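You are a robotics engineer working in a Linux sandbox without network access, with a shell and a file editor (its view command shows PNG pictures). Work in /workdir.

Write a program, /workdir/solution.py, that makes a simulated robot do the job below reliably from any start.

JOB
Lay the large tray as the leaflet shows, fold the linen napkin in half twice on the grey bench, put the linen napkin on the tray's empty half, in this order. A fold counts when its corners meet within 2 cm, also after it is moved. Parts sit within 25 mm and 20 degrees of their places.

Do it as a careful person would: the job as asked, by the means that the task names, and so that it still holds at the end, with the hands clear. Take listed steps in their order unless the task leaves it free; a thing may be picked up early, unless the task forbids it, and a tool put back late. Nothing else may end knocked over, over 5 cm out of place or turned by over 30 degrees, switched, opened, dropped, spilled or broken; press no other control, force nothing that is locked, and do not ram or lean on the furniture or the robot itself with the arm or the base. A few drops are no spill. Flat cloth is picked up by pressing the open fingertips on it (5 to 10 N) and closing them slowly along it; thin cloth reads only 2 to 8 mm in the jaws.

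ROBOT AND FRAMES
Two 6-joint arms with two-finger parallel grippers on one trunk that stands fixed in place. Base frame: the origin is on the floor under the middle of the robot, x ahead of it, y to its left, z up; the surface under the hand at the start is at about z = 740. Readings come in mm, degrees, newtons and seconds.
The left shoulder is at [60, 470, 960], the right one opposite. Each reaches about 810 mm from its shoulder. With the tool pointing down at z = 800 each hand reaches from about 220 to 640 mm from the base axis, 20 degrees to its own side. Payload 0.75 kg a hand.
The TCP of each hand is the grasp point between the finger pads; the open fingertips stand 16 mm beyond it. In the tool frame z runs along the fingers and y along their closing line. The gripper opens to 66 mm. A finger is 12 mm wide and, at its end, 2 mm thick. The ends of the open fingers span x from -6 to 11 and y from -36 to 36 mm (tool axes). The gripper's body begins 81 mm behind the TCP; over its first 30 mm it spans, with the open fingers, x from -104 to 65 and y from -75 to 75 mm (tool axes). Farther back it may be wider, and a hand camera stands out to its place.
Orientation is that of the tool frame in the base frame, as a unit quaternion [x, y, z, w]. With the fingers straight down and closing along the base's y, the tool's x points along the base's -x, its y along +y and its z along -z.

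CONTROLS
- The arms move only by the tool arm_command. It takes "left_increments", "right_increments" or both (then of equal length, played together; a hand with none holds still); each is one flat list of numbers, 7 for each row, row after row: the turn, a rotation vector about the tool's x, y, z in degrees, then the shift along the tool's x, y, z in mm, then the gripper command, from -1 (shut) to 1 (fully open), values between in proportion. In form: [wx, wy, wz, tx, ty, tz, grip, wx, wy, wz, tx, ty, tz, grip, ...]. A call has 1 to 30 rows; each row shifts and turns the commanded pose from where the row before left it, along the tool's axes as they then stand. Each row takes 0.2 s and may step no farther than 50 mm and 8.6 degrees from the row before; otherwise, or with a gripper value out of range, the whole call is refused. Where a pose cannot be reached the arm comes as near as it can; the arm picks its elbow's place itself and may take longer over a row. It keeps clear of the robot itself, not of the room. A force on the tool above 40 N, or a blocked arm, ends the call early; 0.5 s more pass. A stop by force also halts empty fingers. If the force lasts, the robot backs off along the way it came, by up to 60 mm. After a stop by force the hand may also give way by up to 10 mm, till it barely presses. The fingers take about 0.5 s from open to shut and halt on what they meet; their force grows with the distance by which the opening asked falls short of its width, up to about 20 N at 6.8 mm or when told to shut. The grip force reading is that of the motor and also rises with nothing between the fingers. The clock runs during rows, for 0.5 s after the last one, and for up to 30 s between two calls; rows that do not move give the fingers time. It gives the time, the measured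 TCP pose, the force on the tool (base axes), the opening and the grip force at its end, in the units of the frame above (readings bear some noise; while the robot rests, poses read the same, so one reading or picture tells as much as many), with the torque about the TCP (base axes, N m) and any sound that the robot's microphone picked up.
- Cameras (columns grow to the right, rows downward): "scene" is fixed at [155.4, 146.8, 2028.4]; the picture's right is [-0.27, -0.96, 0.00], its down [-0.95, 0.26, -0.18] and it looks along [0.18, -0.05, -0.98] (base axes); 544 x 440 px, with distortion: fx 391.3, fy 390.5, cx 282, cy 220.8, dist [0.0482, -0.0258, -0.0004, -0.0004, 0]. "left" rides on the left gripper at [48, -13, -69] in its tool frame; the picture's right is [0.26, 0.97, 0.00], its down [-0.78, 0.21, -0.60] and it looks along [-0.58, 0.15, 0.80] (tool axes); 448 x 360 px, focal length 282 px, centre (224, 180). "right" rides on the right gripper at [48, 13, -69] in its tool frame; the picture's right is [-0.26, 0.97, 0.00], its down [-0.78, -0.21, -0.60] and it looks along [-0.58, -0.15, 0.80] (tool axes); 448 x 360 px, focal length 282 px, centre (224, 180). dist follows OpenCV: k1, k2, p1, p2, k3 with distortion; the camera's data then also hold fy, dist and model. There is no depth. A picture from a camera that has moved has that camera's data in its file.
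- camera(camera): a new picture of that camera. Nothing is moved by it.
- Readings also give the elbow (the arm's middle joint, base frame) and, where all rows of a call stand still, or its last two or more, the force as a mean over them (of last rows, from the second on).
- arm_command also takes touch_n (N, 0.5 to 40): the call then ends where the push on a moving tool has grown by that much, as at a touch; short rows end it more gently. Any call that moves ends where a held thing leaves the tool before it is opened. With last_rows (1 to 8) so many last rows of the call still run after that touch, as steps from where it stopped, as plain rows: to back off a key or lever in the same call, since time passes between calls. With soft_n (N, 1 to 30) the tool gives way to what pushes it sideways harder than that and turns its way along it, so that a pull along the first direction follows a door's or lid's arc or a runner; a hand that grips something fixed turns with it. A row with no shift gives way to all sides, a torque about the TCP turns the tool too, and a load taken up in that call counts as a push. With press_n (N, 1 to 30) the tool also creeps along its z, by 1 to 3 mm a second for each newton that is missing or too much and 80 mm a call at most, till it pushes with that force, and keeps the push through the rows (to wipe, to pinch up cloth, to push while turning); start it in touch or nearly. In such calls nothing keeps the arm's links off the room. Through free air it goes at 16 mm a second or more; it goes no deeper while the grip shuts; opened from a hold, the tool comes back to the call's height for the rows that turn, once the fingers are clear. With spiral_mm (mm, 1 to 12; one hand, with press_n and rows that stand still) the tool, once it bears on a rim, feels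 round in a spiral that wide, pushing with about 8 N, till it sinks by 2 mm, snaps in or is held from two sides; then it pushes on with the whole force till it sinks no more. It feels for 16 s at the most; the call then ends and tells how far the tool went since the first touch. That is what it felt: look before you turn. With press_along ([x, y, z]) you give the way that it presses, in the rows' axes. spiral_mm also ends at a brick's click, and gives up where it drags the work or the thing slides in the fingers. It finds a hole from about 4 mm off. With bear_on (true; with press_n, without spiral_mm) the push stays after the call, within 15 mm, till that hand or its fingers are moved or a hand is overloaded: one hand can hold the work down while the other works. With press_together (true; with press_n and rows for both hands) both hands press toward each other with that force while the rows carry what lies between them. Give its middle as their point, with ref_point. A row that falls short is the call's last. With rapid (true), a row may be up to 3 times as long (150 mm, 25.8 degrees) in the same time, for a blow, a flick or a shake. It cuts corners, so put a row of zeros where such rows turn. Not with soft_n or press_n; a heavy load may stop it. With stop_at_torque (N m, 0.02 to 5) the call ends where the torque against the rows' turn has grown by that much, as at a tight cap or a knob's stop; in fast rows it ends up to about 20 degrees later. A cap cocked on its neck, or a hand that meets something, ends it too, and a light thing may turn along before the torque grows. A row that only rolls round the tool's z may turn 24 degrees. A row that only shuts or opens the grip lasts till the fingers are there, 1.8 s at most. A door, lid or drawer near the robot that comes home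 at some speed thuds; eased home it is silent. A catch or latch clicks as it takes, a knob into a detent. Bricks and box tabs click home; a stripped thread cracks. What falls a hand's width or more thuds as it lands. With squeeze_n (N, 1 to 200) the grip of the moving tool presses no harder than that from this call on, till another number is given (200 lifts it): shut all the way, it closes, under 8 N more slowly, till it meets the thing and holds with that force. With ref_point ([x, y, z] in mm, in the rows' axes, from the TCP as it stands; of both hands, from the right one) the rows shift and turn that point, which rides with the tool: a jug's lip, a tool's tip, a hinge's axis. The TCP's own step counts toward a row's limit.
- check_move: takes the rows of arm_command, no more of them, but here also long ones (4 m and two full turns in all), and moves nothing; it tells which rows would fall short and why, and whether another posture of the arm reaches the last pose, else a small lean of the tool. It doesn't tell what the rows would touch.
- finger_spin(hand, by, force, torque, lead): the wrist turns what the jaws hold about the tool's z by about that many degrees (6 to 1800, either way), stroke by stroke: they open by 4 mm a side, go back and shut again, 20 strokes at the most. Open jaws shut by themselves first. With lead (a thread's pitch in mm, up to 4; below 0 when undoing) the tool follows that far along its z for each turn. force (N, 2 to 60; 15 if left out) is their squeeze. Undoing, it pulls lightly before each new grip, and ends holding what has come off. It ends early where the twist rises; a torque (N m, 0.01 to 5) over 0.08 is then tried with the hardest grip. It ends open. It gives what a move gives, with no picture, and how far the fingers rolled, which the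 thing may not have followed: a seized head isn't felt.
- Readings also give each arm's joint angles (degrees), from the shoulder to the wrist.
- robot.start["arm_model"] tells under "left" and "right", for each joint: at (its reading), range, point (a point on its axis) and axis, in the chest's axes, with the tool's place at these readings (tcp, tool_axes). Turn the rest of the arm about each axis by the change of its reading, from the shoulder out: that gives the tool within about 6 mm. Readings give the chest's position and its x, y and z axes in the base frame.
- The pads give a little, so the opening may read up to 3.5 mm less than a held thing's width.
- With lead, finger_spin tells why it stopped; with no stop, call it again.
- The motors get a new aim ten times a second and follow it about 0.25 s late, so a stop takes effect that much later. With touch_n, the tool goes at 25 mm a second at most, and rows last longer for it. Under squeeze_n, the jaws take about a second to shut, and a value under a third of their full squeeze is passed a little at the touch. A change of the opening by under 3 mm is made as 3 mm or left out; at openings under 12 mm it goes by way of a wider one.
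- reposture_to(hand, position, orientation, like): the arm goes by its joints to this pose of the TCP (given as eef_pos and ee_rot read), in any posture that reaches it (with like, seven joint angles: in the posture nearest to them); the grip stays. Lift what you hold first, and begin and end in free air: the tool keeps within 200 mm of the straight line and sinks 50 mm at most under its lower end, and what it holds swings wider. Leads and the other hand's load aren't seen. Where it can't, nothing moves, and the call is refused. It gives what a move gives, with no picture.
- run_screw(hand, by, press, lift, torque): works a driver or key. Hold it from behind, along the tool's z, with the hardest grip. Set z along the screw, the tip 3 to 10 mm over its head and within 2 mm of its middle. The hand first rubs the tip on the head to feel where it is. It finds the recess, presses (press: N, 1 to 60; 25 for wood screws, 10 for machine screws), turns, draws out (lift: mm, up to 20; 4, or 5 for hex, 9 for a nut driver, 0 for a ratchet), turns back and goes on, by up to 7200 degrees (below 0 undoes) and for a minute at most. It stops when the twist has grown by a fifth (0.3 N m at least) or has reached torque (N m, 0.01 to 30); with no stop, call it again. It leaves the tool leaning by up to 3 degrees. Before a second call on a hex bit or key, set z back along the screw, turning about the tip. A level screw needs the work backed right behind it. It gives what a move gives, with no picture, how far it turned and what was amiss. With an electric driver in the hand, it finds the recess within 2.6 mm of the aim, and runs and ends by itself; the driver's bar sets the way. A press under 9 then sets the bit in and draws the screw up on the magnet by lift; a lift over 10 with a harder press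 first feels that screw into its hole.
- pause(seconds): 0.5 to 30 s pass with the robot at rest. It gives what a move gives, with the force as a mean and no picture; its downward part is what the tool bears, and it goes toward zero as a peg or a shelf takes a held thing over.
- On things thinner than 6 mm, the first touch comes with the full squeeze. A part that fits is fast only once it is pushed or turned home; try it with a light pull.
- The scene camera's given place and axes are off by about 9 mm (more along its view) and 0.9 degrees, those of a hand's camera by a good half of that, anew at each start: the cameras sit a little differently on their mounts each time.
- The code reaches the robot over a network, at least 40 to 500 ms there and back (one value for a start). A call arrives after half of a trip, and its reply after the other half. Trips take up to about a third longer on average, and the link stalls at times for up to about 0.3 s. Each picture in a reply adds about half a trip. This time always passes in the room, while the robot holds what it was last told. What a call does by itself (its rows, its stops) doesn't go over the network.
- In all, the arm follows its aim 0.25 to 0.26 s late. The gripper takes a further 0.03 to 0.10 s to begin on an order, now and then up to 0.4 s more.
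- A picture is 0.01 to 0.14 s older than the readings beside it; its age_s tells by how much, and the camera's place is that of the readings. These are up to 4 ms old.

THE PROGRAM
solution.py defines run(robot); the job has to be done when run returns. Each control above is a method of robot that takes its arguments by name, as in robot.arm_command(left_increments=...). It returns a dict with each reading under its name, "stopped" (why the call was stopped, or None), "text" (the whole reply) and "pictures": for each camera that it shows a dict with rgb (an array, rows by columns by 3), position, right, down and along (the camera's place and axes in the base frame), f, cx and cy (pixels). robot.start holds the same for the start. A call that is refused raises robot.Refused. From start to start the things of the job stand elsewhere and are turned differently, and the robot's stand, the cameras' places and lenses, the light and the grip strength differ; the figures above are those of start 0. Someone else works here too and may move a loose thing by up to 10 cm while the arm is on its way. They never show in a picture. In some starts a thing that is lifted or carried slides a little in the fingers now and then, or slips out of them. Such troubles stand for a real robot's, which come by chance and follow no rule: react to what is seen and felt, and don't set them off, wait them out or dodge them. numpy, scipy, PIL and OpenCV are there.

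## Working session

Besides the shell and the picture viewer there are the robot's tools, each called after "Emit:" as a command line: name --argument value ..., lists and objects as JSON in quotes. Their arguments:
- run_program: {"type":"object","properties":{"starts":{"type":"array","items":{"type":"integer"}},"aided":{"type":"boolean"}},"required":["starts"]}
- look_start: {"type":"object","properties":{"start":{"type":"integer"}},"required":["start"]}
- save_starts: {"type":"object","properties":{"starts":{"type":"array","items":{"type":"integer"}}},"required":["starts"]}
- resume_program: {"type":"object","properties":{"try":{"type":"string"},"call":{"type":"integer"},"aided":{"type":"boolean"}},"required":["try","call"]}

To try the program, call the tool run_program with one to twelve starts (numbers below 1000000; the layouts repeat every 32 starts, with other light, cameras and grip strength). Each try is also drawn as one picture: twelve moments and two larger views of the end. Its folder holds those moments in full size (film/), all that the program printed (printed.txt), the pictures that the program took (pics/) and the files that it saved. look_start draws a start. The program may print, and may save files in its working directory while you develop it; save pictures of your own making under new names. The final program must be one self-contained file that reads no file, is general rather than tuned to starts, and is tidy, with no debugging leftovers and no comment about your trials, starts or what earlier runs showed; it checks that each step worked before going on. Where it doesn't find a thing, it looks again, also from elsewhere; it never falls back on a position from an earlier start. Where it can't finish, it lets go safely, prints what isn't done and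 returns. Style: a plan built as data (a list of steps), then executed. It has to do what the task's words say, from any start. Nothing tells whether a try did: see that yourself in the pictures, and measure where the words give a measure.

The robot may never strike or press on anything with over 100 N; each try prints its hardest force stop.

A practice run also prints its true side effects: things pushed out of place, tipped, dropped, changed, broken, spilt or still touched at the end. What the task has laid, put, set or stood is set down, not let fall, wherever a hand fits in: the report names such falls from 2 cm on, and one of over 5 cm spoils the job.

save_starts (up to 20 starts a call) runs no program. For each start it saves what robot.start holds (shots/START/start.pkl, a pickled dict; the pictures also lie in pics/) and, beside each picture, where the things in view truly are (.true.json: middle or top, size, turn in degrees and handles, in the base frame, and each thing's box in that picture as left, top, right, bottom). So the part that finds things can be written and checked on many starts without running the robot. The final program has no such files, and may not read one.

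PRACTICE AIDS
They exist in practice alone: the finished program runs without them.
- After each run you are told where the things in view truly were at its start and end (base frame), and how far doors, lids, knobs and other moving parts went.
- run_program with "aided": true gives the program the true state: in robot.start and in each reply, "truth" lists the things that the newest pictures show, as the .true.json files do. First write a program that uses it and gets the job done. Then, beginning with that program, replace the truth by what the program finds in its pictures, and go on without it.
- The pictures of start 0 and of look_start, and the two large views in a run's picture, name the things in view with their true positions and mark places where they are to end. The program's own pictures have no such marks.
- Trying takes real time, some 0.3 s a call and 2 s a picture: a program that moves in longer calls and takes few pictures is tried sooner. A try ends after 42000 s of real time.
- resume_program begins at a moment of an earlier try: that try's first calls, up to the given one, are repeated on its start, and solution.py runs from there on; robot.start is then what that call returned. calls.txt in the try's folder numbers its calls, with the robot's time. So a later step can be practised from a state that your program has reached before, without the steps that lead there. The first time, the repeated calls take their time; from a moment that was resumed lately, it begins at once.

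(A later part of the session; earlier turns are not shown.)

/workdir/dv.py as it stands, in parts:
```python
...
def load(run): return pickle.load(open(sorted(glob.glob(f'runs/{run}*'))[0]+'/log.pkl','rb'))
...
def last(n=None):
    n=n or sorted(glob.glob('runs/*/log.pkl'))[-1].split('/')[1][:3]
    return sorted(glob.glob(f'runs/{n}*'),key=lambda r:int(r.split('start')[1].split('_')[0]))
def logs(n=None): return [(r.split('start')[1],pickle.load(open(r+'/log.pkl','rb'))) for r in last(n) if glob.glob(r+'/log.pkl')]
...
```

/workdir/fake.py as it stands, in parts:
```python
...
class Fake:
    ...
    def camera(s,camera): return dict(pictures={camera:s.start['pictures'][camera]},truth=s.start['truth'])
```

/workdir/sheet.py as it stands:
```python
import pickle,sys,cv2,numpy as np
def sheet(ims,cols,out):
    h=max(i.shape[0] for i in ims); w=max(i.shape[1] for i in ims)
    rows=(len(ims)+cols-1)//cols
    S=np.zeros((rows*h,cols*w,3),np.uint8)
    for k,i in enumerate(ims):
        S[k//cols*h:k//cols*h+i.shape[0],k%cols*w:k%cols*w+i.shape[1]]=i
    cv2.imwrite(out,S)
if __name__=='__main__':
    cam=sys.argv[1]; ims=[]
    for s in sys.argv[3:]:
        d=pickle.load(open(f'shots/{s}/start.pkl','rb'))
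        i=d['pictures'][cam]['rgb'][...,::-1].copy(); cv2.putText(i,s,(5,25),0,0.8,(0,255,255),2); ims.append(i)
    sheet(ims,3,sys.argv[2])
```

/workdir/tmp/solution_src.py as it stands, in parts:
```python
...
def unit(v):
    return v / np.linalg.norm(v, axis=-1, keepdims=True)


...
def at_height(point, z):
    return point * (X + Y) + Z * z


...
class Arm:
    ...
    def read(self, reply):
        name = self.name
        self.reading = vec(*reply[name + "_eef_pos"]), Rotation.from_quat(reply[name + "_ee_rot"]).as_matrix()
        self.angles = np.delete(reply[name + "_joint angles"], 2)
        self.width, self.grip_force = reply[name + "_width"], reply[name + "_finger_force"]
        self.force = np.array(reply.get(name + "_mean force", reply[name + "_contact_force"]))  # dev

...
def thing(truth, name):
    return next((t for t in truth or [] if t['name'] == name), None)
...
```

```bash
cd /workdir && cat t91.py; cat dv.py; cat runs/095_start2015/pics/225_left.json; echo; sed -n 1,110p src/a_base.py
```

```text
from t88 import *
far=[]
for d in D:
    n=napkin_of(d); far.append(gap(d['own'],n.corners[1]).min())
print('corner off by',np.percentile(far,[50,90,98,100]), [(d['run'],d['s'],d['i'],round(f)) for d,f in zip(D,far) if f>17])
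evaluate(Napkin.tips)
import glob,sys,time
src=''.join(open(f).read() for f in sorted(glob.glob('src/*.py')))
src=src.replace('__CAL__','{}').replace('__STATE__','None')
exec(compile(src,'solution_src','exec'))
open('tmp/solution_src.py','w').write(src)
from sheet import sheet
def load(run): return pickle.load(open(sorted(glob.glob(f'runs/{run}*'))[0]+'/log.pkl','rb'))
def arm_of(l,name=None):
    a=Arm.__new__(Arm); a.__dict__.update(l['arms'][name or l['cam']]); return a
def view_of(l):
    v=View(l['pic'])
    if l['cam']=='scene': return v.shifted(l['scene_error'])
    a=arm_of(l); return a.calibrated(v,a.angles,a.errors)
def canvas(v,sc=1):
    return cv2.resize(v.rgb[...,::-1].astype(np.uint8),None,fx=sc,fy=sc,interpolation=cv2.INTER_CUBIC)
def dots(im,px,col=(0,0,255),sc=1,r=1):
    for p in np.reshape(px,(-1,2)):
        if np.all(np.abs(p)<3000): cv2.circle(im,tuple(np.int32(((p+.5)*sc-.5)*16)),int(r*16),col,-1,cv2.LINE_AA,4)
def last(n=None):
    n=n or sorted(glob.glob('runs/*/log.pkl'))[-1].split('/')[1][:3]
    return sorted(glob.glob(f'runs/{n}*'),key=lambda r:int(r.split('start')[1].split('_')[0]))
def logs(n=None): return [(r.split('start')[1],pickle.load(open(r+'/log.pkl','rb'))) for r in last(n) if glob.glob(r+'/log.pkl')]
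def tile(l,sc,label=''):
    im=l['pic']['rgb'][...,::-1].copy()
    im=cv2.rotate(im,cv2.ROTATE_180) if l['cam']!='scene' else cv2.resize(im,(448,360),interpolation=cv2.INTER_AREA)
    im=cv2.resize(im,None,fx=sc,fy=sc,interpolation=cv2.INTER_AREA if sc<1 else cv2.INTER_CUBIC)
    cv2.putText(im,f"{label} {l['cam'][0]} {l['tag']}",(4,14),0,0.45,(0,255,255),1,cv2.LINE_AA); return im
{"position": [337.6, 149.3, 945.3], "right": [0.7557, 0.6544, 0.0258], "down": [0.5192, -0.6228, 0.5853], "along": [0.399, -0.4289, -0.8104], "f": 282.1, "cx": 224.0, "cy": 180.0, "age_s": 0.039}
"""Lays the coffee tray as the leaflet shows, folds the napkin in half twice and puts it on the tray's empty half.

Lengths are in mm, angles in degrees. A pose is a pair (position, axes) in the base frame, whose axes are the columns
of a rotation matrix. The job itself is the list of steps in make_plan, at the end of this file.
"""

import copy

import cv2
import numpy as np
from scipy import ndimage
from scipy.optimize import least_squares
from scipy.spatial.distance import pdist
from scipy.spatial.transform import Rotation

X, Y, Z = np.eye(3)
BENCH_Z = 740.0
NAPKIN_SIDE = 280.0
TIP = 16.0  # from the grasp point to the fingertips
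FRICTION = np.array([0.15, 0.9, 0.42, 0.15, 0.2, 0.12])  # degrees by which each joint trails its aim
STIFFNESS = np.array([2.5, 3.4, 4.8, 2.0, 3.0, 2.0])  # N m for each degree
ENOUGH = 9.0  # the ease beyond which a pose gets no better


class Trouble(Exception):
    """A step cannot go on as planned."""


# Geometry

def vec(*values):
    return np.array(values, float)


def unit(v):
    return v / np.linalg.norm(v, axis=-1, keepdims=True)


def spin(axis, degrees):
    """Rotation matrices about a unit axis; both may be arrays."""
    cross = np.cross(np.eye(3), axis[..., None, :])
    angle = np.radians(degrees)[..., None, None]
    return np.eye(3) + np.sin(angle) * cross + (1 - np.cos(angle)) * (cross @ cross)


def turn(rotation_vector):
    return Rotation.from_rotvec(np.radians(rotation_vector)).as_matrix()


def turn_of(matrix):
    return np.degrees(Rotation.from_matrix(matrix).as_rotvec())


def heading(v):
    return np.degrees(np.arctan2(v[..., 1], v[..., 0]))


def polar(degrees):
    a = np.radians(degrees)
    return np.stack([np.cos(a), np.sin(a), np.zeros_like(a)], -1)


def wrap(degrees, period=360.0):
    return (degrees + period / 2) % period - period / 2


def at_height(point, z):
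    return point * (X + Y) + Z * z


def gap(a, b):
    """Distance as seen from above."""
    return np.linalg.norm((a - b)[..., :2], axis=-1)


def tool(yaw, pitch=0.0, roll=0.0):
    """Fingers down, swung by pitch toward the heading yaw, then rolled about themselves."""
    return spin(Z, yaw) @ spin(Y, 180 - pitch) @ spin(Z, roll)


def combos(*ranges):
    """Every combination of the values, as one flat array for each range."""
    return [v.ravel() for v in np.meshgrid(*[np.array(r, float) for r in ranges], indexing="ij")]


def row_count(start, end, step, swing):
    shift, angle = np.linalg.norm(end[0] - start[0]), np.linalg.norm(turn_of(start[1].T @ end[1]))
    return int(np.ceil(max(shift / step, angle / swing, 1)))


def between(start, end, count):
    """Evenly spaced poses after the start, up to the end."""
    whole = turn_of(start[1].T @ end[1])
    return [(start[0] + (end[0] - start[0]) * t, start[1] @ turn(whole * t)) for t in np.arange(1, count + 1) / count]


class View:
    """A picture together with its camera's lens and place."""

    def __init__(self, picture):
        self.rgb = np.asarray(picture["rgb"], np.float32)
        self.origin = np.array(picture["position"], float)
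        u, _, vt = np.linalg.svd(np.column_stack([picture["right"], picture["down"], picture["along"]]))
        self.axes = u @ vt
        self.lens = np.array([[picture["f"], 0, picture["cx"] - 0.5],
                              [0, picture.get("fy", picture["f"]), picture["cy"] - 0.5], [0, 0, 1.0]])
        self.distortion = np.array(picture.get("dist", np.zeros(5)), float)
        self.colours = colours(self.rgb)

    def placed(self, origin, axes):
```

```bash
cd /workdir && sed -n 110,420p src/a_base.py
```

```text
    def placed(self, origin, axes):
        view = copy.copy(self)
        view.origin, view.axes = origin, axes
        return view

    def shifted(self, change):
        return self.placed(self.origin + change[:3], turn(change[3:6]) @ self.axes)

    def project(self, points):
        q = (points - self.origin) @ self.axes
        depth = np.maximum(q[..., 2], 1.0)
        x, y = q[..., 0] / depth, q[..., 1] / depth
        k1, k2, p1, p2, k3 = self.distortion
        r = np.minimum(x * x + y * y, 1.5)
        scale = 1 + r * (k1 + r * (k2 + r * k3))
        u = x * scale + 2 * p1 * x * y + p2 * (r + 2 * x * x)
        v = y * scale + 2 * p2 * x * y + p1 * (r + 2 * y * y)
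        return np.stack([u, v], -1) * self.lens.diagonal()[:2] + self.lens[:2, 2]

    def rays(self, pixels):
        pixels = np.asarray(pixels, float)
        flat = cv2.undistortPoints(pixels.reshape(-1, 1, 2), self.lens, self.distortion).reshape(pixels.shape)
        return np.concatenate([flat, np.ones(pixels.shape[:-1] + (1,))], -1) @ self.axes.T

    def onto(self, pixels, z):
        rays = self.rays(pixels)
        return self.origin + rays * ((z - self.origin[2]) / rays[..., 2:])


def sample(image, pixels):
    """The image's values at the pixels; NaN outside of it."""
    flat = np.clip(pixels, -9999, 9999).astype(np.float32).reshape(-1, 1, 2)
    values = [cv2.remap(image.astype(np.float32), part, None, cv2.INTER_LINEAR, borderValue=(np.nan,) * 3)
              for part in np.array_split(flat, len(flat) // 30000 + 1)]
    return np.concatenate(values).reshape(pixels.shape[:-1] + image.shape[2:])


class Block:
    """An upright box with rounded corners that the hands keep away from."""

    def __init__(self, centre, yaw, size, top, radius=0.0, hollow=False):
        self.centre, self.axes, self.top, self.radius = centre, spin(Z, yaw), top, radius
        self.half, self.hollow = np.array(size) / 2 - radius, hollow

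    def beside(self, points):
        """Distance as seen from above; below 0 inside."""
        dx, dy = points[..., 0] - self.centre[0], points[..., 1] - self.centre[1]
        u, v = (np.abs(dx * self.axes[0, k] + dy * self.axes[1, k]) - self.half[k] for k in (0, 1))
        return np.sqrt(np.maximum(u, 0) ** 2 + np.maximum(v, 0) ** 2) + np.minimum(np.maximum(u, v), 0) - self.radius

    def distance(self, points):
        return np.maximum(self.beside(points), points[..., 2] - self.top)


PLATFORM = Block(vec(-115, 0, 0), 0, (600, 1300), 842)


def hull(position, axes, opening=66.0):
    """Points on the outside of a hand: both fingers first, then the body, the camera and the wrist."""
    fingers = [(x * (1 + back / 50), side * (opening / 2 + 3 + min(back / 2, 40)), TIP - back)
               for back in (0, 20, 45, 70) for x in (-6, 11) for side in (-1, 1)]
    rail = [(x, y, z) for x in (-30, 30) for y in (-75, -40, 0, 40, 75) for z in (-81, -115)]
    cameras = [(x, y, z) for x, front in ((65, -62), (-65, -81), (-104, -81))
               for y in (-30, 0, 30) for z in (front, -140)]
    wrist = [(x, y, -200) for x in (-45, 45) for y in (-45, 45)]
    return position[..., None, :] + np.array(fingers + rail + cameras + wrist) @ np.swapaxes(axes, -1, -2)


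def clearance(position, axes, blocks, opening=66.0):
    """How near a hand at these poses comes to the blocks; the fingers may reach the bench and into hollow blocks."""
    points = hull(position, axes, opening)
    middle, lowest = points.mean(-2), points[..., 2].min(-1)
    gaps = np.array(points[..., 16:, 2].min(-1) - BENCH_Z)
    for block in (PLATFORM, *blocks):
        near = (block.beside(middle) < 200) & (lowest < block.top + 40)
        gaps[near] = np.minimum(gaps[near], block.distance(points[near][:, 16 * block.hollow:]).min(-1))
    return gaps


def ease(arm, position, axes, blocks, opening=66.0):
    """How comfortably poses are reached, in degrees of slack or halves of millimetres of spare room."""
    return np.minimum(arm.slack(position, axes), clearance(position, axes, blocks, opening) / 2)


# The robot

class Arm:
    """One arm: its kinematics, its calibration, what it was told and what it reads."""

    def __init__(self, name, start):
        self.name = name
        self.side = 1.0 if name == "left" else -1.0
        model = start["arm_model"][name]
        points = np.array(model["point"])
        self.shoulder = points[1] + start["chest position"]
        upper = points[3] - points[1]
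        self.upper = np.linalg.norm(upper)
        self.forearm = np.linalg.norm(points[5] - points[3])
        self.hand = np.linalg.norm(model["tcp"] - points[5])
        self.bend = np.degrees(np.arctan2(upper @ np.cross(model["axis"][1], Z), upper[2])) - model["at"][1]
        self.limits = np.delete(model["range"], 2, axis=0)
        self.errors, self.lean, self.push = np.zeros(12), np.zeros(6), 0.0
        self.read(start)
        self.aim, self.grip = self.reading, 1.0
        camera = View(start["pictures"][name])
        self.mount = self.reading[1].T @ (camera.origin - self.reading[0]), self.reading[1].T @ camera.axes

    def read(self, reply):
        name = self.name
        self.reading = vec(*reply[name + "_eef_pos"]), Rotation.from_quat(reply[name + "_ee_rot"]).as_matrix()
        self.angles = np.delete(reply[name + "_joint angles"], 2)
        self.width, self.grip_force = reply[name + "_width"], reply[name + "_finger_force"]
        self.force = np.array(reply.get(name + "_mean force", reply[name + "_contact_force"]))  # dev

    def pose_at(self, q):
        """The tool's position and axes at these joint angles."""
        q = np.moveaxis(q, -1, 0)
        swing = spin(Z, -self.side * q[0])
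        upper, forearm = swing @ spin(Y, q[1] + self.bend), swing @ spin(Y, q[1] + q[2])
        axes = forearm @ spin(Z, -self.side * q[3]) @ spin(Y, q[4]) @ spin(Z, -self.side * q[5])
        wrist = self.shoulder + upper[..., 2] * self.upper + forearm[..., 2] * self.forearm
        return wrist + axes[..., 2] * self.hand, axes

    def joints(self, position, axes):
        """Joint angles for tool poses; too far away, those of the arm stretched out toward them."""
        wrist = position - self.hand * axes[..., 2] - self.shoulder
        span, swing = np.linalg.norm(wrist, axis=-1), heading(wrist)
        lean = np.degrees(np.arccos(wrist[..., 2] / span))

        def corner(near, far):
            return np.degrees(np.arccos(np.clip((near ** 2 + span ** 2 - far ** 2) / (2 * near * span), -1, 1)))
        up, fore = lean - corner(self.upper, self.forearm), lean + corner(self.forearm, self.upper)
        m = np.swapaxes(spin(Z, swing) @ spin(Y, fore), -1, -2) @ axes
        pitch = np.degrees(np.arccos(np.clip(m[..., 2, 2], -1, 1)))
        roll = heading(m[..., 2, :] * vec(-1, 1, 0))
        return np.stack([-self.side * swing, up - self.bend, fore - up + self.bend,
                         -self.side * heading(m[..., 2]), pitch, -self.side * roll], -1)

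    def slack(self, position, axes):
        """Degrees left to the nearest joint limit or singular posture at these poses; below 0 out of reach."""
        q = self.joints(position, axes) - self.errors[:6]
        singular = np.stack([(q[..., 2] - self.bend - 12) / 2, q[..., 4] - 8, 120 - abs(q[..., 3])], -1)
        return np.concatenate([q - self.limits[:, 0], self.limits[:, 1] - q, singular], -1).min(-1)

    def corrected(self, pose, q, offsets):
        """The pose to which the joint offsets move a pose that is read at the angles q."""
        p0, axes0 = self.pose_at(q)
        p1, axes1 = self.pose_at(q + offsets)
        return pose[0] + p1 - p0, axes1 @ axes0.T @ pose[1]

    @property
    def pose(self):
        """Where the tool really is."""
        return self.corrected(self.reading, self.angles, self.errors[:6])

    def aim_for(self, q):
        """The aim that brings the joints to rest at the readings q, against their friction, pushing down as set."""
        levers = (self.pose_at(q)[0] - self.pose_at(q + np.eye(6))[0])[:, 2] / np.radians(1000)
        return self.pose_at(q + self.lean * FRICTION + self.push * levers / STIFFNESS)

    def aims_along(self, poses):
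        """The present aim, then those that take the tool through the poses."""
        aims, before = [self.aim], self.joints(*self.reading)
        for pose in poses:
            q = self.joints(*pose) - self.errors[:6]
            self.lean = np.clip(self.lean + wrap(q - before) / 0.15, -1, 1)
            aims.append(self.aim_for(q))
            before = q
        return aims

    def settle(self):
        """Reckons the present aim from where the arm has come to rest."""
        self.aim = self.aim_for(self.joints(*self.reading))

    def mounted(self, view, errors):
        """The view of the hand's camera in the tool frame."""
        return view.placed(self.mount[0] + errors[6:9], turn(errors[9:12]) @ self.mount[1])

    def calibrated(self, view, q, errors):
        """The view of the hand's camera, put where it really was."""
        axes = view.axes @ self.mount[1].T
        position, axes = self.corrected((view.origin - axes @ self.mount[0], axes), q, errors[:6])
        view = self.mounted(view, errors)
        return view.placed(position + axes @ view.origin, axes @ view.axes)


class Rig:
    """Both arms and the cameras, driven in calibrated base coordinates."""

    def __init__(self, robot):
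        self.robot = robot
        self.left, self.right = Arm("left", robot.start), Arm("right", robot.start)
        self.arms = self.left, self.right
        self.scene_error = np.zeros(6)
        self.reply = robot.start  # dev

    def other(self, arm):
        return self.left if arm is self.right else self.right

    def send(self, rows, **options):
        """Plays rows of (position, axes, grip) as the arms' aims; returns why it stopped, if it did."""
        for first in range(0, len(next(iter(rows.values()))), 30):
            increments = {}
            for arm, poses in rows.items():
                numbers = []
                for position, axes, grip in poses[first:first + 30]:
                    numbers += [*turn_of(arm.aim[1].T @ axes), *(arm.aim[1].T @ (position - arm.aim[0])), grip]
                    arm.aim, arm.grip = (position, axes), grip
                increments[arm.name + "_increments"] = [round(float(n), 5) for n in numbers]
            reply = self.robot.arm_command(**increments, **options)
            self.reply = reply  # dev
            for arm in self.arms:
                arm.read(reply)
            stopped = reply["stopped"] or next((key for key in reply if "out of reach" in key), None)
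            if stopped:
                for arm in rows:
                    arm.aim = arm.reading
                return stopped
        return None

    def follow(self, paths, step=30.0, swing=6.0, rest=1, touching=False, **options):
        """Moves the arms together through their lists of (position, axes), at most step mm and swing degrees a row."""
        poses = {arm: [arm.pose] for arm in paths}
        for k in range(len(next(iter(paths.values())))):
            legs = {arm: (poses[arm][-1], path[k]) for arm, path in paths.items()}
            count = max(row_count(*leg, step, swing) for leg in legs.values())
            for arm, leg in legs.items():
                poses[arm] += between(*leg, count)
        aims = {arm: arm.aims_along(poses[arm][1:]) for arm in paths}
        rows = {arm: [] for arm in paths}
        for k in range(1, len(next(iter(aims.values())))):
            count = max(row_count(aims[arm][k - 1], aims[arm][k], 48, 8.3) for arm in paths)
            for arm in paths:
                rows[arm] += [(*pose, arm.grip) for pose in between(aims[arm][k - 1], aims[arm][k], count)]
        stopped = self.send({arm: rows[arm] + rows[arm][-1:] * rest for arm in paths}, **options)
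        if rest and not touching:
            for arm in paths:
                arm.settle()
        return stopped

    def move(self, arm, position, axes=None, **options):
        return self.follow({arm: [(position, arm.pose[1] if axes is None else axes)]}, **options)

    def travel(self, goals, blocks=(), rest=1):
        """Swings the hands through free air to these poses, arching over what is in the way."""
        t = np.linspace(0, 1, 13)[1:, None]
        arches = np.sqrt(4 * t * (1 - t)) * vec(0, -1, 0, 0, 0, 0) * vec(0, 6, 12, 20, 30)[:, None, None]
        paths = {}
        for arm, goal in goals.items():
            start, end = arm.joints(*arm.pose), arm.joints(*goal)
            positions, axes = arm.pose_at(start + (end - start) * t + arches)
            room = np.minimum(clearance(positions, axes, blocks), positions[..., 2] - BENCH_Z - TIP)[:, :-1].min(1)
            best = np.argmax(np.minimum(room, 35) - np.arange(len(room)))
            paths[arm] = list(zip(positions[best], axes[best]))
        return self.follow(paths, step=45.0, swing=8.0, rest=rest)

    def jaws(self, arms, *widths, rest=2, **options):
        """Takes the fingers through these openings in mm, one a row."""
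        grips = [np.clip(width / 33.0 - 1, -1, 1) for width in (*widths, *widths[-1:] * rest)]
        return self.send({arm: [(*arm.aim, grip) for grip in grips] for arm in arms}, **options)

    def picture(self, name):
        return View(self.robot.camera(camera=name)["pictures"][name])

    def look(self, arm=None):
        """A new calibrated view from a hand's camera, or from the scene camera."""
        if arm is None:
            return self.picture("scene").shifted(self.scene_error)
        return arm.calibrated(self.picture(arm.name), arm.angles, arm.errors)
```

```bash
cd /workdir && sed -n 175,256p src/c_things.py; awk '{printf "%s:%s%s ", $1,$2,($4=="camera"?"C":"")}' runs/095_start2015/calls.txt | tr ' ' '\n' | tail -105 | tr '\n' ' '
```

```text
    def edges(self):
        if not self.standing:
            return [(*sides(rectangle(*self.size, 3), 8), "maroon", 1)]
        points, outs = sides(vec((0, -25, 24), (0, 25, 24), (0, 25, 77), (0, -25, 77)), 8, X)
        return [(points[12:28], outs[12:28], "maroon", 2), (*sides(rectangle(*self.holder.size, 8), 5), "green", 1)]

    def see(self, view, around, reach, level):
        """It is looked for as it was last known, standing or lying, and then the other way."""
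        for _ in range(2):
            if super().see(view, around, reach, level):
                if self.standing:
                    self.holder.centre, self.holder.yaw = self.centre, self.yaw
                return True
            self.standing = not self.standing
        return False

    def holds(self, laid=False):
        """It is held by its side edges near one end, so that it can swing flat between the fingertips."""
        end, roll, pitch, skew, lean = combos((0, 180), (0, 180), range(5, 56, 10), (0, -10, 10, -20, 20), (25, 35))
        if self.standing and not laid:
            axes = spin(X, skew) @ tool(end, pitch, roll)
            tips, lift = Z * (63 - np.abs(skew[:, None]) * 0.4) + axes[..., 2] * 6, 42
        else:
            axes = tool(end, -lean, roll)
            tips, lift = polar(end) * 20 + Z * 4.5, 50
        fingers = axes[..., 2]
        liking = -np.abs(pitch + lean - 70) / 20 - np.abs(skew) / 5
        return stages(*((tips + shift, axes) for shift in (-fingers * 75, -fingers * 30, 0, Z * lift))), liking


class Napkin(Thing):
    """Its own y points to an open edge; once it is folded twice, its own x points to the second crease."""

    name, size, height, folds, slides = "napkin", (NAPKIN_SIDE, NAPKIN_SIDE), 8, 0, 0
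    scatter = 60  # how far from the open corner a layer's tip may lie
    step, least, slop, distance, pitches = 12, 0.5, 7, 400, (-15, 0, -15)
    sizes = [size], [(NAPKIN_SIDE, 122), (NAPKIN_SIDE, 100)], [(124, 124), (102, 124), (124, 102), (102, 102)]

    symmetry = property(lambda self: 180 if self.folds == 1 else 90)
    yaws = property(lambda self: self.yaw + np.arange(-self.symmetry / 2, self.symmetry / 2, 5))

    def edges(self):
        return [(*sides(rectangle(*self.size, 1), 12), "cloth", 1)]

    def outline(self, centre, yaw):
        """The corners of the napkin's ideal shape at a place."""
        return centre + rectangle(*self.size, 0.5 + self.folds) @ spin(Z, yaw).T

    @staticmethod
    def brightness(view):
        return np.exp(view.colours["cloth"] / 4)

    def see(self, view, *where):
        """It is looked for in narrower sizes too, since the creases take up more or less of the cloth."""
        for self.size in self.sizes[self.folds]:
            if super().see(view, *where) and self.measure(view):
                return True
        return False

    def measure(self, view):
        """Finds the corners that it really has, its rim where that lies flat and the middles of two opposite sides."""
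        corners = ideal = self.outline(self.centre, self.yaw)
        scale = view.lens[0, 0] / self.distance
        for reach in (14, 7, 4):
            points, outs = sides(corners, 20)
            trace = Trace(view, self.brightness(view), points, np.cross(Z, outs), reach * scale)
            rim = view.onto(trace.pixels, ideal[0, 2])

            def moved(x):
                return ideal + np.c_[x.reshape(4, 2), np.zeros(4)]

            def misfit(x):
                points, outs = sides(moved(x), 20)
                return np.r_[((points - rim) * outs).sum(1)[trace.good], x / 30, (pdist(moved(x)) - pdist(ideal)) / 12]
            corners = moved(least_squares(misfit, (corners - ideal)[:, :2].ravel(), loss="soft_l1").x)
        to_creases = ((corners[3] - rim) @ polar(self.yaw + vec(-90, 0)).T)[:, :self.folds]
        flat = trace.good & (to_creases > 42).all(1)
        self.corners, self.rim, self.tangents = corners, rim[flat], np.cross(Z, outs)[flat]
        if self.folds == 2:
            self.centre, self.yaw = at_height(corners.mean(0), self.centre[2]), heading(corners[3] - corners[1]) + 45
        self.waist = np.median(np.where(trace.good[:, None], rim, points).reshape(4, 20, 3)[::2, 7:13], axis=1)
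182:434.2 183:436.6 184:438.2 185:444.1 186:447.8 187:447.9C 188:452.0 189:456.2 190:456.4C 191:460.2 192:461.5 193:463.0 194:464.2 195:465.7 196:466.8 197:468.8 198:470.9 199:472.1 200:473.1 201:474.6 202:475.8 203:477.1 204:478.1 205:480.2 206:483.9 207:484.0C 208:487.8 209:489.1 210:490.5 211:491.8 212:493.0 213:494.1 214:497.6 215:499.6 216:501.1 217:502.1 218:503.6 219:504.9 220:506.1 221:507.2 222:508.2 223:510.3 224:514.0 225:514.1C 226:518.0 227:519.2 228:520.7 229:522.0 230:523.2 231:524.3 232:528.1 233:530.2 234:531.6 235:532.7 236:534.2 237:535.4 238:536.7 239:537.8 240:539.6 241:543.3 242:543.4C 243:549.6 244:550.9 245:552.4 246:553.6 247:554.9 248:555.9 249:558.8 250:560.9 251:562.3 252:563.4 253:564.8 254:566.1 255:567.3 256:568.4 257:569.4 258:571.3 259:577.4 260:577.5C 261:581.7 262:585.4 263:585.5C 264:589.3 265:589.5C 266:593.8 267:593.9C 268:596.2 269:597.7 270:599.0 271:600.2 272:601.3 273:604.0 274:610.6 275:612.1 276:613.5 277:616.6 278:620.3 279:620.5C 280:624.4 281:624.6C 282:628.4 283:628.5C 284:632.4 285:632.5C 286:636.2 
```

```bash
cd /workdir && cp solution.py final_094.py && cat > probe.py <<'E'
def run(robot):
    for cam in ("left", "scene"):
        r = robot.camera(camera=cam)
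    t = [t for t in r["truth"] if t["name"] == "linen napkin"]
    print(t and t[0]["own_corners"], t and t[0]["top_z"], r["left_eef_pos"], r["left_ee_rot"], r["left_width"], r["left_contact_force"])
E
cp probe.py solution.py
cat > t96.py <<'E'
from dv import *
for run in '064 068 070 078 080 081 084'.split():
    for s,L in logs(run):
        out=[]
        for l in L:
            if l['tag']=='tips':
                t=thing(l['truth'],'linen napkin')
                if t:
                    c=A(t['own_corners']); tray=c[:,2].min()>747.5 and c[:,1].mean()<thing(l['truth'],"tray's empty half")['centre'][1]+100 if thing(l['truth'],"tray's empty half") else False
                    out.append(('T' if tray else 'b')+f"{pdist(c[:,:2]).max():.0f},z{np.ptp(c[:,2]):.0f}")
        print(run,s,*out)
E
python3 t96.py | awk '{printf "%s; ", $0; if (NR%2==0) print ""}'
```

```text
Traceback (most recent call last):
  File "/workdir/t96.py", line 9, in <module>
    c=A(t['own_corners']); tray=c[:,2].min()>747.5 and c[:,1].mean()<thing(l['truth'],"tray's empty half")['centre'][1]+100 if thing(l['truth'],"tray's empty half") else False
                                                                     ~~~~~~~~~~~~~~~~~~~~~~~~~~~~~~~~~~~~~^^^^^^^^^^
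KeyError: 'centre'
```

Emit:
resume_program --try "095_start2015" --call 196 --aided true

```text
start 2015: the program crashed; ended at 467 s after 2 calls; force stops 0; side effects: linen napkin is still touched; picture: runs/096_start2015/film.png
truly, at the start (base frame, mm): green saucer middle [371.0, 301.0, 751.0], turned 179.0 degrees; green cup middle [647.0, 220.0, 771.0], turned -91.0 degrees; sugar sachet middle [625.0, -353.0, 781.0], turned -64.0 degrees; linen napkin middle [490.0, -47.0, 740.0], its own corners [[343.0, 85.0, 740.0], [358.0, -194.0, 740.0], [637.0, -179.0, 740.0], [622.0, 100.0, 740.0]], 100% lying open; grey bench top [610.0, -150.0, 740.0], turned -90.0 degrees; tray's empty half top [440.0, -332.0, 748.0], turned -90.0 degrees; large wooden tray middle [440.0, -415.0, 748.0], turned -90.0 degrees; sugar holder middle [625.0, -353.0, 752.0], turned -64.0 degrees; leaflet middle [821.0, -405.0, 873.0], turned -78.0 degrees
truly, at the end (base frame, mm): green saucer middle [477.0, -503.0, 759.0], turned -144.0 degrees; green cup middle [467.0, -503.0, 787.0], turned -176.0 degrees; sugar sachet middle [362.0, -502.0, 750.0], turned 0.0 degrees; linen napkin middle [435.0, -1.0, 743.0], its own corners [[392.0, 80.0, 740.0], [388.0, 76.0, 740.0], [385.0, 70.0, 741.0], [399.0, 71.0, 741.0]], 19% lying open; grey bench top [610.0, -150.0, 740.0], turned -90.0 degrees; tray's empty half top [440.0, -332.0, 748.0], turned -90.0 degrees; large wooden tray middle [440.0, -415.0, 748.0], turned -90.0 degrees
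Traceback (most recent call last):
  File "solution.py", line 5, in run
    print(t and t[0]["own_corners"], t and t[0]["top_z"], r["left_eef_pos"], r["left_ee_rot"], r["left_width"], r["left_contact_force"])
                                                          ~^^^^^^^^^^^^^^^^
KeyError: 'left_eef_pos'
```

Emit:
resume_program --try "095_start2015" --call 197 --aided true

```text
start 2015: the program crashed; ended at 469 s after 2 calls; force stops 0; side effects: linen napkin is still touched; picture: runs/097_start2015/film.png
truly, at the start (base frame, mm): green saucer middle [371.0, 301.0, 751.0], turned 179.0 degrees; green cup middle [647.0, 220.0, 771.0], turned -91.0 degrees; sugar sachet middle [625.0, -353.0, 781.0], turned -64.0 degrees; linen napkin middle [490.0, -47.0, 740.0], its own corners [[343.0, 85.0, 740.0], [358.0, -194.0, 740.0], [637.0, -179.0, 740.0], [622.0, 100.0, 740.0]], 100% lying open; grey bench top [610.0, -150.0, 740.0], turned -90.0 degrees; tray's empty half top [440.0, -332.0, 748.0], turned -90.0 degrees; large wooden tray middle [440.0, -415.0, 748.0], turned -90.0 degrees; sugar holder middle [625.0, -353.0, 752.0], turned -64.0 degrees; leaflet middle [821.0, -405.0, 873.0], turned -78.0 degrees
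truly, at the end (base frame, mm): green saucer middle [477.0, -503.0, 759.0], turned -144.0 degrees; green cup middle [467.0, -503.0, 787.0], turned -176.0 degrees; sugar sachet middle [362.0, -502.0, 750.0], turned 0.0 degrees; linen napkin middle [432.0, 4.0, 744.0], its own corners [[402.0, 78.0, 740.0], [398.0, 74.0, 740.0], [379.0, 73.0, 740.0], [399.0, 69.0, 741.0]], 19% lying open; grey bench top [610.0, -150.0, 740.0], turned -90.0 degrees; tray's empty half top [440.0, -332.0, 748.0], turned -90.0 degrees; large wooden tray middle [440.0, -415.0, 748.0], turned -90.0 degrees
Traceback (most recent call last):
  File "solution.py", line 5, in run
    print(t and t[0]["own_corners"], t and t[0]["top_z"], r["left_eef_pos"], r["left_ee_rot"], r["left_width"], r["left_contact_force"])
                                                          ~^^^^^^^^^^^^^^^^
KeyError: 'left_eef_pos'
```

Emit:
resume_program --try "095_start2015" --call 199 --aided true

```text
start 2015: the program crashed; ended at 473 s after 2 calls; force stops 0; side effects: none; picture: runs/098_start2015/film.png
truly, at the start (base frame, mm): green saucer middle [371.0, 301.0, 751.0], turned 179.0 degrees; green cup middle [647.0, 220.0, 771.0], turned -91.0 degrees; sugar sachet middle [625.0, -353.0, 781.0], turned -64.0 degrees; linen napkin middle [490.0, -47.0, 740.0], its own corners [[343.0, 85.0, 740.0], [358.0, -194.0, 740.0], [637.0, -179.0, 740.0], [622.0, 100.0, 740.0]], 100% lying open; grey bench top [610.0, -150.0, 740.0], turned -90.0 degrees; tray's empty half top [440.0, -332.0, 748.0], turned -90.0 degrees; large wooden tray middle [440.0, -415.0, 748.0], turned -90.0 degrees; sugar holder middle [625.0, -353.0, 752.0], turned -64.0 degrees; leaflet middle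 [821.0, -405.0, 873.0], turned -78.0 degrees
truly, at the end (base frame, mm): green saucer middle [477.0, -503.0, 759.0], turned -144.0 degrees; green cup middle [467.0, -503.0, 787.0], turned -176.0 degrees; sugar sachet middle [362.0, -502.0, 750.0], turned 0.0 degrees; linen napkin middle [432.0, 5.0, 744.0], its own corners [[397.0, 79.0, 740.0], [393.0, 76.0, 745.0], [377.0, 73.0, 745.0], [396.0, 71.0, 745.0]], 19% lying open; grey bench top [610.0, -150.0, 740.0], turned -90.0 degrees; tray's empty half top [440.0, -332.0, 748.0], turned -90.0 degrees; large wooden tray middle [440.0, -415.0, 748.0], turned -90.0 degrees
Traceback (most recent call last):
  File "solution.py", line 5, in run
    print(t and t[0]["own_corners"], t and t[0]["top_z"], r["left_eef_pos"], r["left_ee_rot"], r["left_width"], r["left_contact_force"])
                                                          ~^^^^^^^^^^^^^^^^
KeyError: 'left_eef_pos'
```

```bash
cd /workdir && ls runs/096_start2015/pics runs/097_start2015/pics | head -20; python3 - <<'E'
import cv2,numpy as np,glob,json
from scipy.spatial.transform import Rotation
ims=[]
for r in ('096','097','098'):
    f=sorted(glob.glob(f'runs/{r}_start2015/pics/*_left.png'))[-1]
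    im=cv2.imread(f); print(open(f[:-3]+'json').read())
    ims.append(cv2.resize(im[90:290,110:340],None,fx=2.5,fy=2.5,interpolation=cv2.INTER_CUBIC))
cv2.imwrite('tmp/a.png',np.hstack(ims))
E
sed -i "s/tray=c\[:,2\].*/tray=c[:,2].min()>747.5 and any(x['tag']=='drawn' for x in L[:L.index(l) if 0 else next(i for i,y in enumerate(L) if y is l)])/" t96.py; python3 t96.py | awk '{printf "%s; ", $0; if (NR%2==0) print ""}'
```

```text
runs/096_start2015/pics:
236_left.json
236_left.png
237_scene.json
237_scene.png

runs/097_start2015/pics:
238_left.json
238_left.png
239_scene.json
239_scene.png
{"position": [407.8, 129.8, 808.1], "right": [0.999, -0.0182, -0.0413], "down": [0.0214, -0.6162, 0.7873], "along": [-0.0397, -0.7873, -0.6152], "f": 282.1, "cx": 224.0, "cy": 180.0, "age_s": 0.02}
{"position": [407.6, 130.5, 808.1], "right": [0.999, -0.0131, -0.0434], "down": [0.0261, -0.6159, 0.7874], "along": [-0.037, -0.7877, -0.615], "f": 282.1, "cx": 224.0, "cy": 180.0, "age_s": 0.031}
{"position": [407.7, 131.5, 844.8], "right": [0.9988, -0.0148, -0.0463], "down": [0.027, -0.623, 0.7818], "along": [-0.0403, -0.7821, -0.6219], "f": 282.1, "cx": 224.0, "cy": 180.0, "age_s": 0.016}
064 416 b16,z1 T14,z1; 064 417 b19,z2 b6,z13 T11,z9; 
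064 419 b22,z1 b8,z1 b7,z1 T13,z1; 064 421 b22,z8 b10,z3 T14,z2; 
064 423 b6,z5 T8,z5; 064 425 b11,z2 T9,z3; 
064 426 b24,z7 b16,z6 b12,z23 b13,z15 T11,z13; 064 427; 
064 428 b9,z2 T9,z2; 064 429 b21,z3 b9,z0 T9,z1; 
064 430 b8,z2 T11,z2; 064 431 b11,z4 T11,z4; 
068 451 b13,z4 b14,z1 b13,z1 T20,z1; 068 455 b4,z2 T6,z2; 
068 466 b14,z2 b7,z1 T18,z6 T11,z1; 068 469 b13,z2 T15,z2; 
068 473 b15,z9 T16,z4 T7,z2; 068 498 b33,z7 b17,z1 b18,z1 b16,z1 b14,z1 T20,z0 T17,z2; 
068 501 b22,z3 b18,z5 b12,z2 T16,z8; 068 530 b16,z1 T18,z2; 
068 533 b15,z2 T16,z3; 068 562 b12,z2 T16,z2 T6,z1; 
068 565 b15,z2 b15,z4 T12,z3; 068 594 b25,z4 b8,z5 T11,z6; 
070 26 b23,z7 b11,z1 T13,z3 T10,z4; 070 28 b10,z4 T10,z5; 
070 1010 b21,z1 b12,z3 T9,z1; 070 1013 b14,z4 T13,z5; 
070 1027 b14,z4 T14,z2; 070 1042 b8,z2 T16,z1 T7,z1; 
070 1045 b10,z2 T10,z2; 070 1074 b9,z10 b9,z4 T9,z1; 
070 1077 b7,z1 T7,z2; 070 1106 b20,z1 b9,z1 T12,z2; 
078 1200 b13,z2 T24,z4 T14,z13; 078 1201 b26,z4 b13,z1 T14,z1; 
078 1202 b28,z8 b12,z1 b7,z1 T8,z1; 078 1203 b13,z2 T18,z2 T8,z6; 
078 1204 b31,z1 b13,z1 T11,z3; 078 1205 b9,z1 T7,z2; 
078 1206 b12,z3 T13,z3; 078 1207 b16,z8 b9,z1 T20,z6 T10,z5; 
078 1208 b22,z0 b11,z3 T10,z3; 078 1209 b72,z21 b68,z10 T63,z10 T43,z7 T43,z8 T40,z8 T33,z5; 
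078 1210 b17,z4 b13,z4 T13,z4; 078 1211 b11,z3 T12,z4; 
080 1212 b21,z11 b7,z3 T18,z6 T12,z8; 080 1213 b10,z3 T13,z4; 
080 1214 b14,z3 T12,z6; 080 1215 b16,z2 b10,z5 T15,z1; 
080 1216 b19,z15 b14,z1 T14,z11; 080 1217 b14,z8 T13,z7; 
080 1218 b18,z2 T22,z2; 080 1219 b15,z2 b8,z1 T9,z1; 
080 1220 b10,z1 T11,z1; 080 1221 b14,z3 T14,z3; 
080 1222 b24,z3 b10,z2 T11,z1; 080 1223 b10,z3 T16,z2; 
081 1224 b9,z2 T8,z2; 081 1225 b9,z2 T13,z2; 
081 1226 b8,z7 T15,z8; 081 1227 b12,z1 T9,z2; 
081 1228 b25,z2 b9,z2 T16,z2; 081 1229 b27,z6 b14,z1 T12,z4; 
081 1230 b13,z3 T13,z2; 081 1231 b67,z2 b59,z6 b51,z17 b55,z6 T66,z7; 
081 1232 b17,z2 b7,z2 T7,z3; 081 1234 b26,z1 b12,z6 T13,z6; 
081 1237 b17,z3 b4,z1 T7,z1; 081 1251 b14,z6 b5,z3 T10,z7; 
084 1284 b16,z15 b16,z1 T18,z1 T13,z3; 084 1286 b13,z7 T11,z6; 
084 1289 b14,z5 b9,z2 T10,z1; 084 1292 b13,z3 T11,z3; 
084 1295 b37,z8 b12,z5 b11,z2 T16,z2 T9,z2; 084 1297 b11,z2 T9,z2; 
084 1298 b10,z4 T10,z3; 084 1300 b17,z4 T12,z2; 
084 1301 b9,z2 T10,z4; 084 1305 b25,z4 b8,z5 T13,z6; 
084 1307 b39,z2 b18,z4 b17,z4 b13,z7 b27,z7 T27,z9 T25,z9 T24,z11 T24,z10 T24,z11; 084 1310 b8,z3 T10,z3; 
```

View /workdir/tmp/a.png

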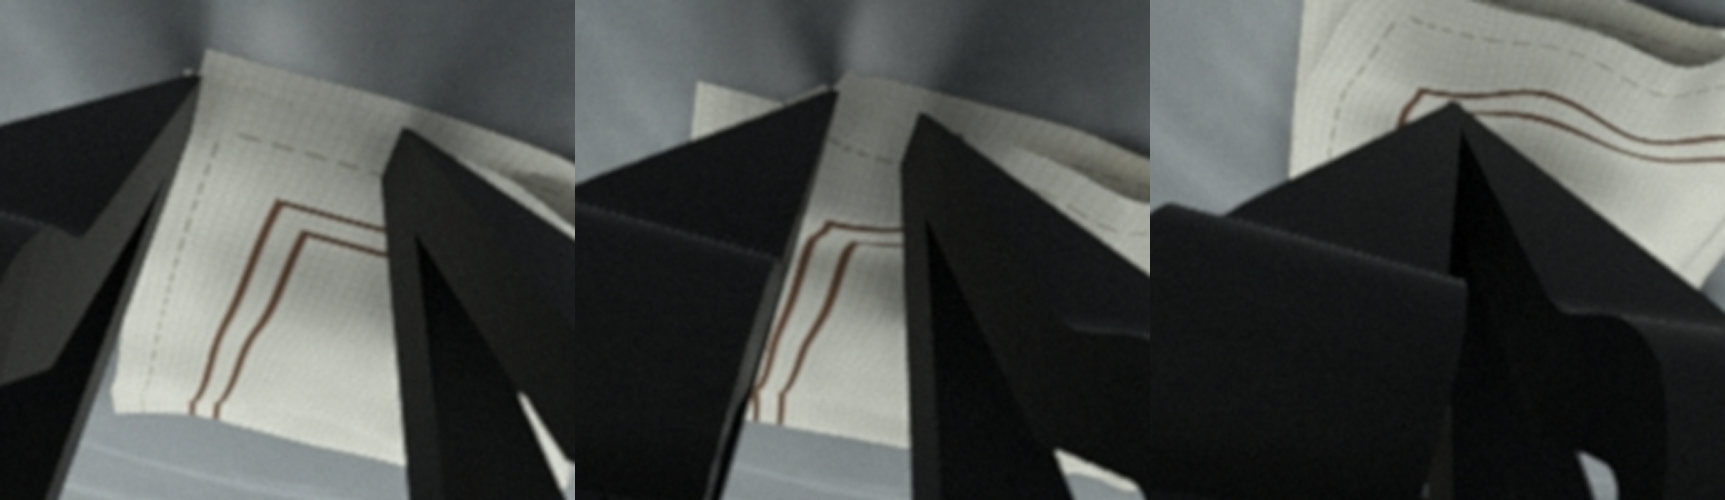

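```bash
cd /workdir && cat > t97.py <<'E'
from dv import *
import re
rows=[]
for run in '053 064 068 070 078 080 081 084'.split():
    for r in last(run):
        try: L=pickle.load(open(r+'/log.pkl','rb'))
        except: continue
        N=open(r+'/notes.txt').read().split('\n'); s=r.split('start')[1]
        k=[i for i,l in enumerate(L) if l['tag']=='drawn']
        if len(k)!=1: continue
        k=k[0]
        ib=max(i for i in range(k) if L[i]['tag']=='tips'); ip=max(i for i in range(k) if L[i]['tag']=='pinch'); it=min(i for i in range(k,len(L)) if L[i]['tag']=='tips')
        def rel(i):
            t=thing(L[i]['truth'],'linen napkin')
            if not t: return None
            c=A(t['own_corners']); m=A(t['centre']); o=unit(at_height(c.mean(0)-m,0)); a=np.cross(Z,o)
            d=c-c.mean(0); return np.c_[d@o,d@a,d[:,2]]
        R=[rel(i) for i in (ib,ip,k,it)]
        if any(x is None for x in R) or pdist(R[0]).max()>30: continue
        opts=[l for l in N if l.startswith('option ')][-4:]
        e=opts[-1].split()[2]; o=[l for l in opts[:3] if l.split()[2]==e][0].split()[1:]
        w=[l for l in N if l.startswith('REL pinch')]; w=[l for l in N if l.startswith('REL drawn')][0].split()[2]
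        slid=sum(L[i]['tag']=='slid' for i in range(k))
        rows.append((pdist(R[3]).max()-pdist(R[0]).max(),run,s,[round(pdist(x).max()) for x in R],slid,w,' '.join(x.split('.')[0] for x in o),R))
pickle.dump(rows,open('tmp/drag.pkl','wb'))
for d,run,s,sp,slid,w,o,R in sorted(rows,key=lambda r:-r[0]):
    if d>3.5 or d<-2.5: print(s,sp,'sl',slid,'w',w,'|',o,'| out',(R[3]-R[0])[:,0].round().astype(int),'lat',(R[3]-R[0])[:,1].round().astype(int))
print(len(rows),np.mean([r[0] for r in rows]),np.std([r[0] for r in rows]))
for f in (0,1): print(f,np.mean([r[0] for r in rows if (r[4]>0)==f]),np.mean([r[3] for r in rows if (r[4]>0)==f],0))
E
python3 t97.py
```

```text
1212 [7, 26, 25, 19] sl 1 w 2.4 | 0 7 90 16 16 30 0 -0 | out [ 2 -3  0  2] lat [-6  5  2  0]
466 [7, 10, 22, 18] sl 1 w 2.1 | 0 8 90 40 8 30 0 -20 | out [ 2 -2 -1  1] lat [-6  5  5 -4]
1207 [10, 33, 25, 20] sl 1 w 2.1 | 0 6 90 16 16 30 0 -11 | out [ 1  0 -2  1] lat [-6 10  2 -7]
1200 [14, 26, 26, 24] sl 0 w 1.9 | 0 5 90 24 0 30 0 -18 | out [ 1 -1  0  0] lat [-5  6  1 -2]
324 [7, 19, 20, 17] sl 1 w 2.2 | 0 8 90 16 16 30 0 -15 | out [-1  0  1 -1] lat [ 0 -2 -5  6]
1042 [8, 11, 21, 16] sl 0 w 2.3 | 0 6 90 16 0 30 0 -25 | out [ 1 -2 -1  1] lat [-7  6  4 -3]
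1226 [10, 24, 19, 17] sl 0 w 2.0 | 0 6 90 16 0 30 0 -13 | out [0 0 0 0] lat [-4  5  2 -2]
451 [13, 18, 22, 20] sl 2 w 2.3 | 0 5 90 32 8 30 -14 -19 | out [ 4 -5 -2  2] lat [-1  3  1 -3]
1228 [10, 16, 16, 16] sl 1 w 2.0 | 0 9 -90 0 8 30 0 -14 | out [ 1  0  0 -1] lat [ 0 -1 -3  4]
1305 [9, 10, 16, 15] sl 1 w 2.2 | 0 7 90 16 8 30 0 -11 | out [ 1 -2  0  0] lat [-4  2  2  0]
1223 [10, 16, 17, 16] sl 0 w 2.1 | 0 7 90 16 16 30 0 -10 | out [ 0  0  3 -3] lat [ 0 -3 -2  5]
498 [14, 15, 21, 20] sl 4 w 1.9 | 0 7 90 32 8 20 0 -7 | out [0 0 0 0] lat [ 3 -3  0  0]
321 [15, 19, 22, 20] sl 0 w 2.2 | 0 8 90 16 16 30 0 -14 | out [ 1 -1  1  0] lat [-5  7  1 -4]
419 [7, 9, 14, 13] sl 2 w 2.2 | 0 5 90 32 8 30 -14 -20 | out [ 2 -2 -1  1] lat [-3  2  3 -2]
501 [12, 16, 18, 17] sl 2 w 1.9 | 0 6 90 40 -8 30 0 -27 | out [ 1  0 -1  0] lat [-2 -1  0  3]
1203 [13, 15, 22, 18] sl 0 w 2.4 | 0 5 90 16 8 30 0 -13 | out [ 3 -3 -1  1] lat [-5  7  0 -2]
1295 [11, 20, 15, 16] sl 2 w 2.2 | 0 8 90 24 16 30 0 2 | out [ 2  0 -1  0] lat [ 0  5 -5  0]
1251 [5, 9, 10, 10] sl 1 w 2.0 | 0 6 90 32 0 30 -14 -23 | out [ 1 -1  0  0] lat [-4  2  2  0]
333 [9, 14, 15, 14] sl 1 w 2.1 | 0 7 90 16 8 30 0 -9 | out [-1  1  2 -2] lat [ 0  0 -2  2]
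1215 [11, 20, 17, 15] sl 1 w 2.1 | 0 5 90 16 8 30 0 -13 | out [ 1 -2  0  1] lat [-2  4  1 -2]
1218 [18, 21, 24, 22] sl 0 w 2.0 | 0 7 90 16 8 30 0 -14 | out [ 1 -1  0  0] lat [-2  2  1 -1]
421 [10, 20, 16, 14] sl 1 w 2.4 | 0 6 90 16 8 30 0 -20 | out [ 0 -1  1  0] lat [-3  3  3 -4]
562 [12, 14, 16, 16] sl 0 w 2.1 | 0 6 90 32 0 30 -28 -23 | out [0 0 0 0] lat [-3  3  1 -2]
1225 [9, 18, 14, 13] sl 0 w 2.3 | 0 6 90 16 0 30 0 -19 | out [ 1 -2  0  1] lat [-5  5  4 -4]
426 [20, 19, 18, 17] sl 3 w 2.3 | 0 6 90 24 8 30 0 -1 | out [-1  0  0  1] lat [-3  3  0 -1]
1227 [12, 11, 9, 9] sl 0 w 2.1 | 0 6 90 16 0 30 0 -8 | out [-1  0  1  0] lat [-1  3  0 -2]
1010 [12, 11, 10, 9] sl 1 w 2.0 | 0 7 90 32 8 30 0 -16 | out [ 2 -2 -1  1] lat [-2  2  1 -2]
327 [19, 18, 18, 15] sl 2 w 2.0 | 0 6 90 32 16 30 -14 8 | out [0 0 0 1] lat [ 2 -2 -2  3]
565 [16, 20, 13, 12] sl 1 w 2.3 | 0 5 90 32 8 30 -14 -17 | out [0 0 1 0] lat [ 2 -2 -1  1]
332 [16, 14, 12, 12] sl 0 w 2.2 | 0 8 90 16 8 30 0 -6 | out [0 0 0 0] lat [ 2 -2 -2  2]
1300 [17, 13, 11, 12] sl 0 w 2.4 | 0 6 90 16 8 30 0 -20 | out [ 1 -2  0  0] lat [-2  5 -1 -2]
90 1.693263069032518 3.474316562459329
0 0.9608089167159326 [12.2 14.1 13.7 13.2]
1 2.493852491332042 [11.  14.1 14.4 13.6]
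```

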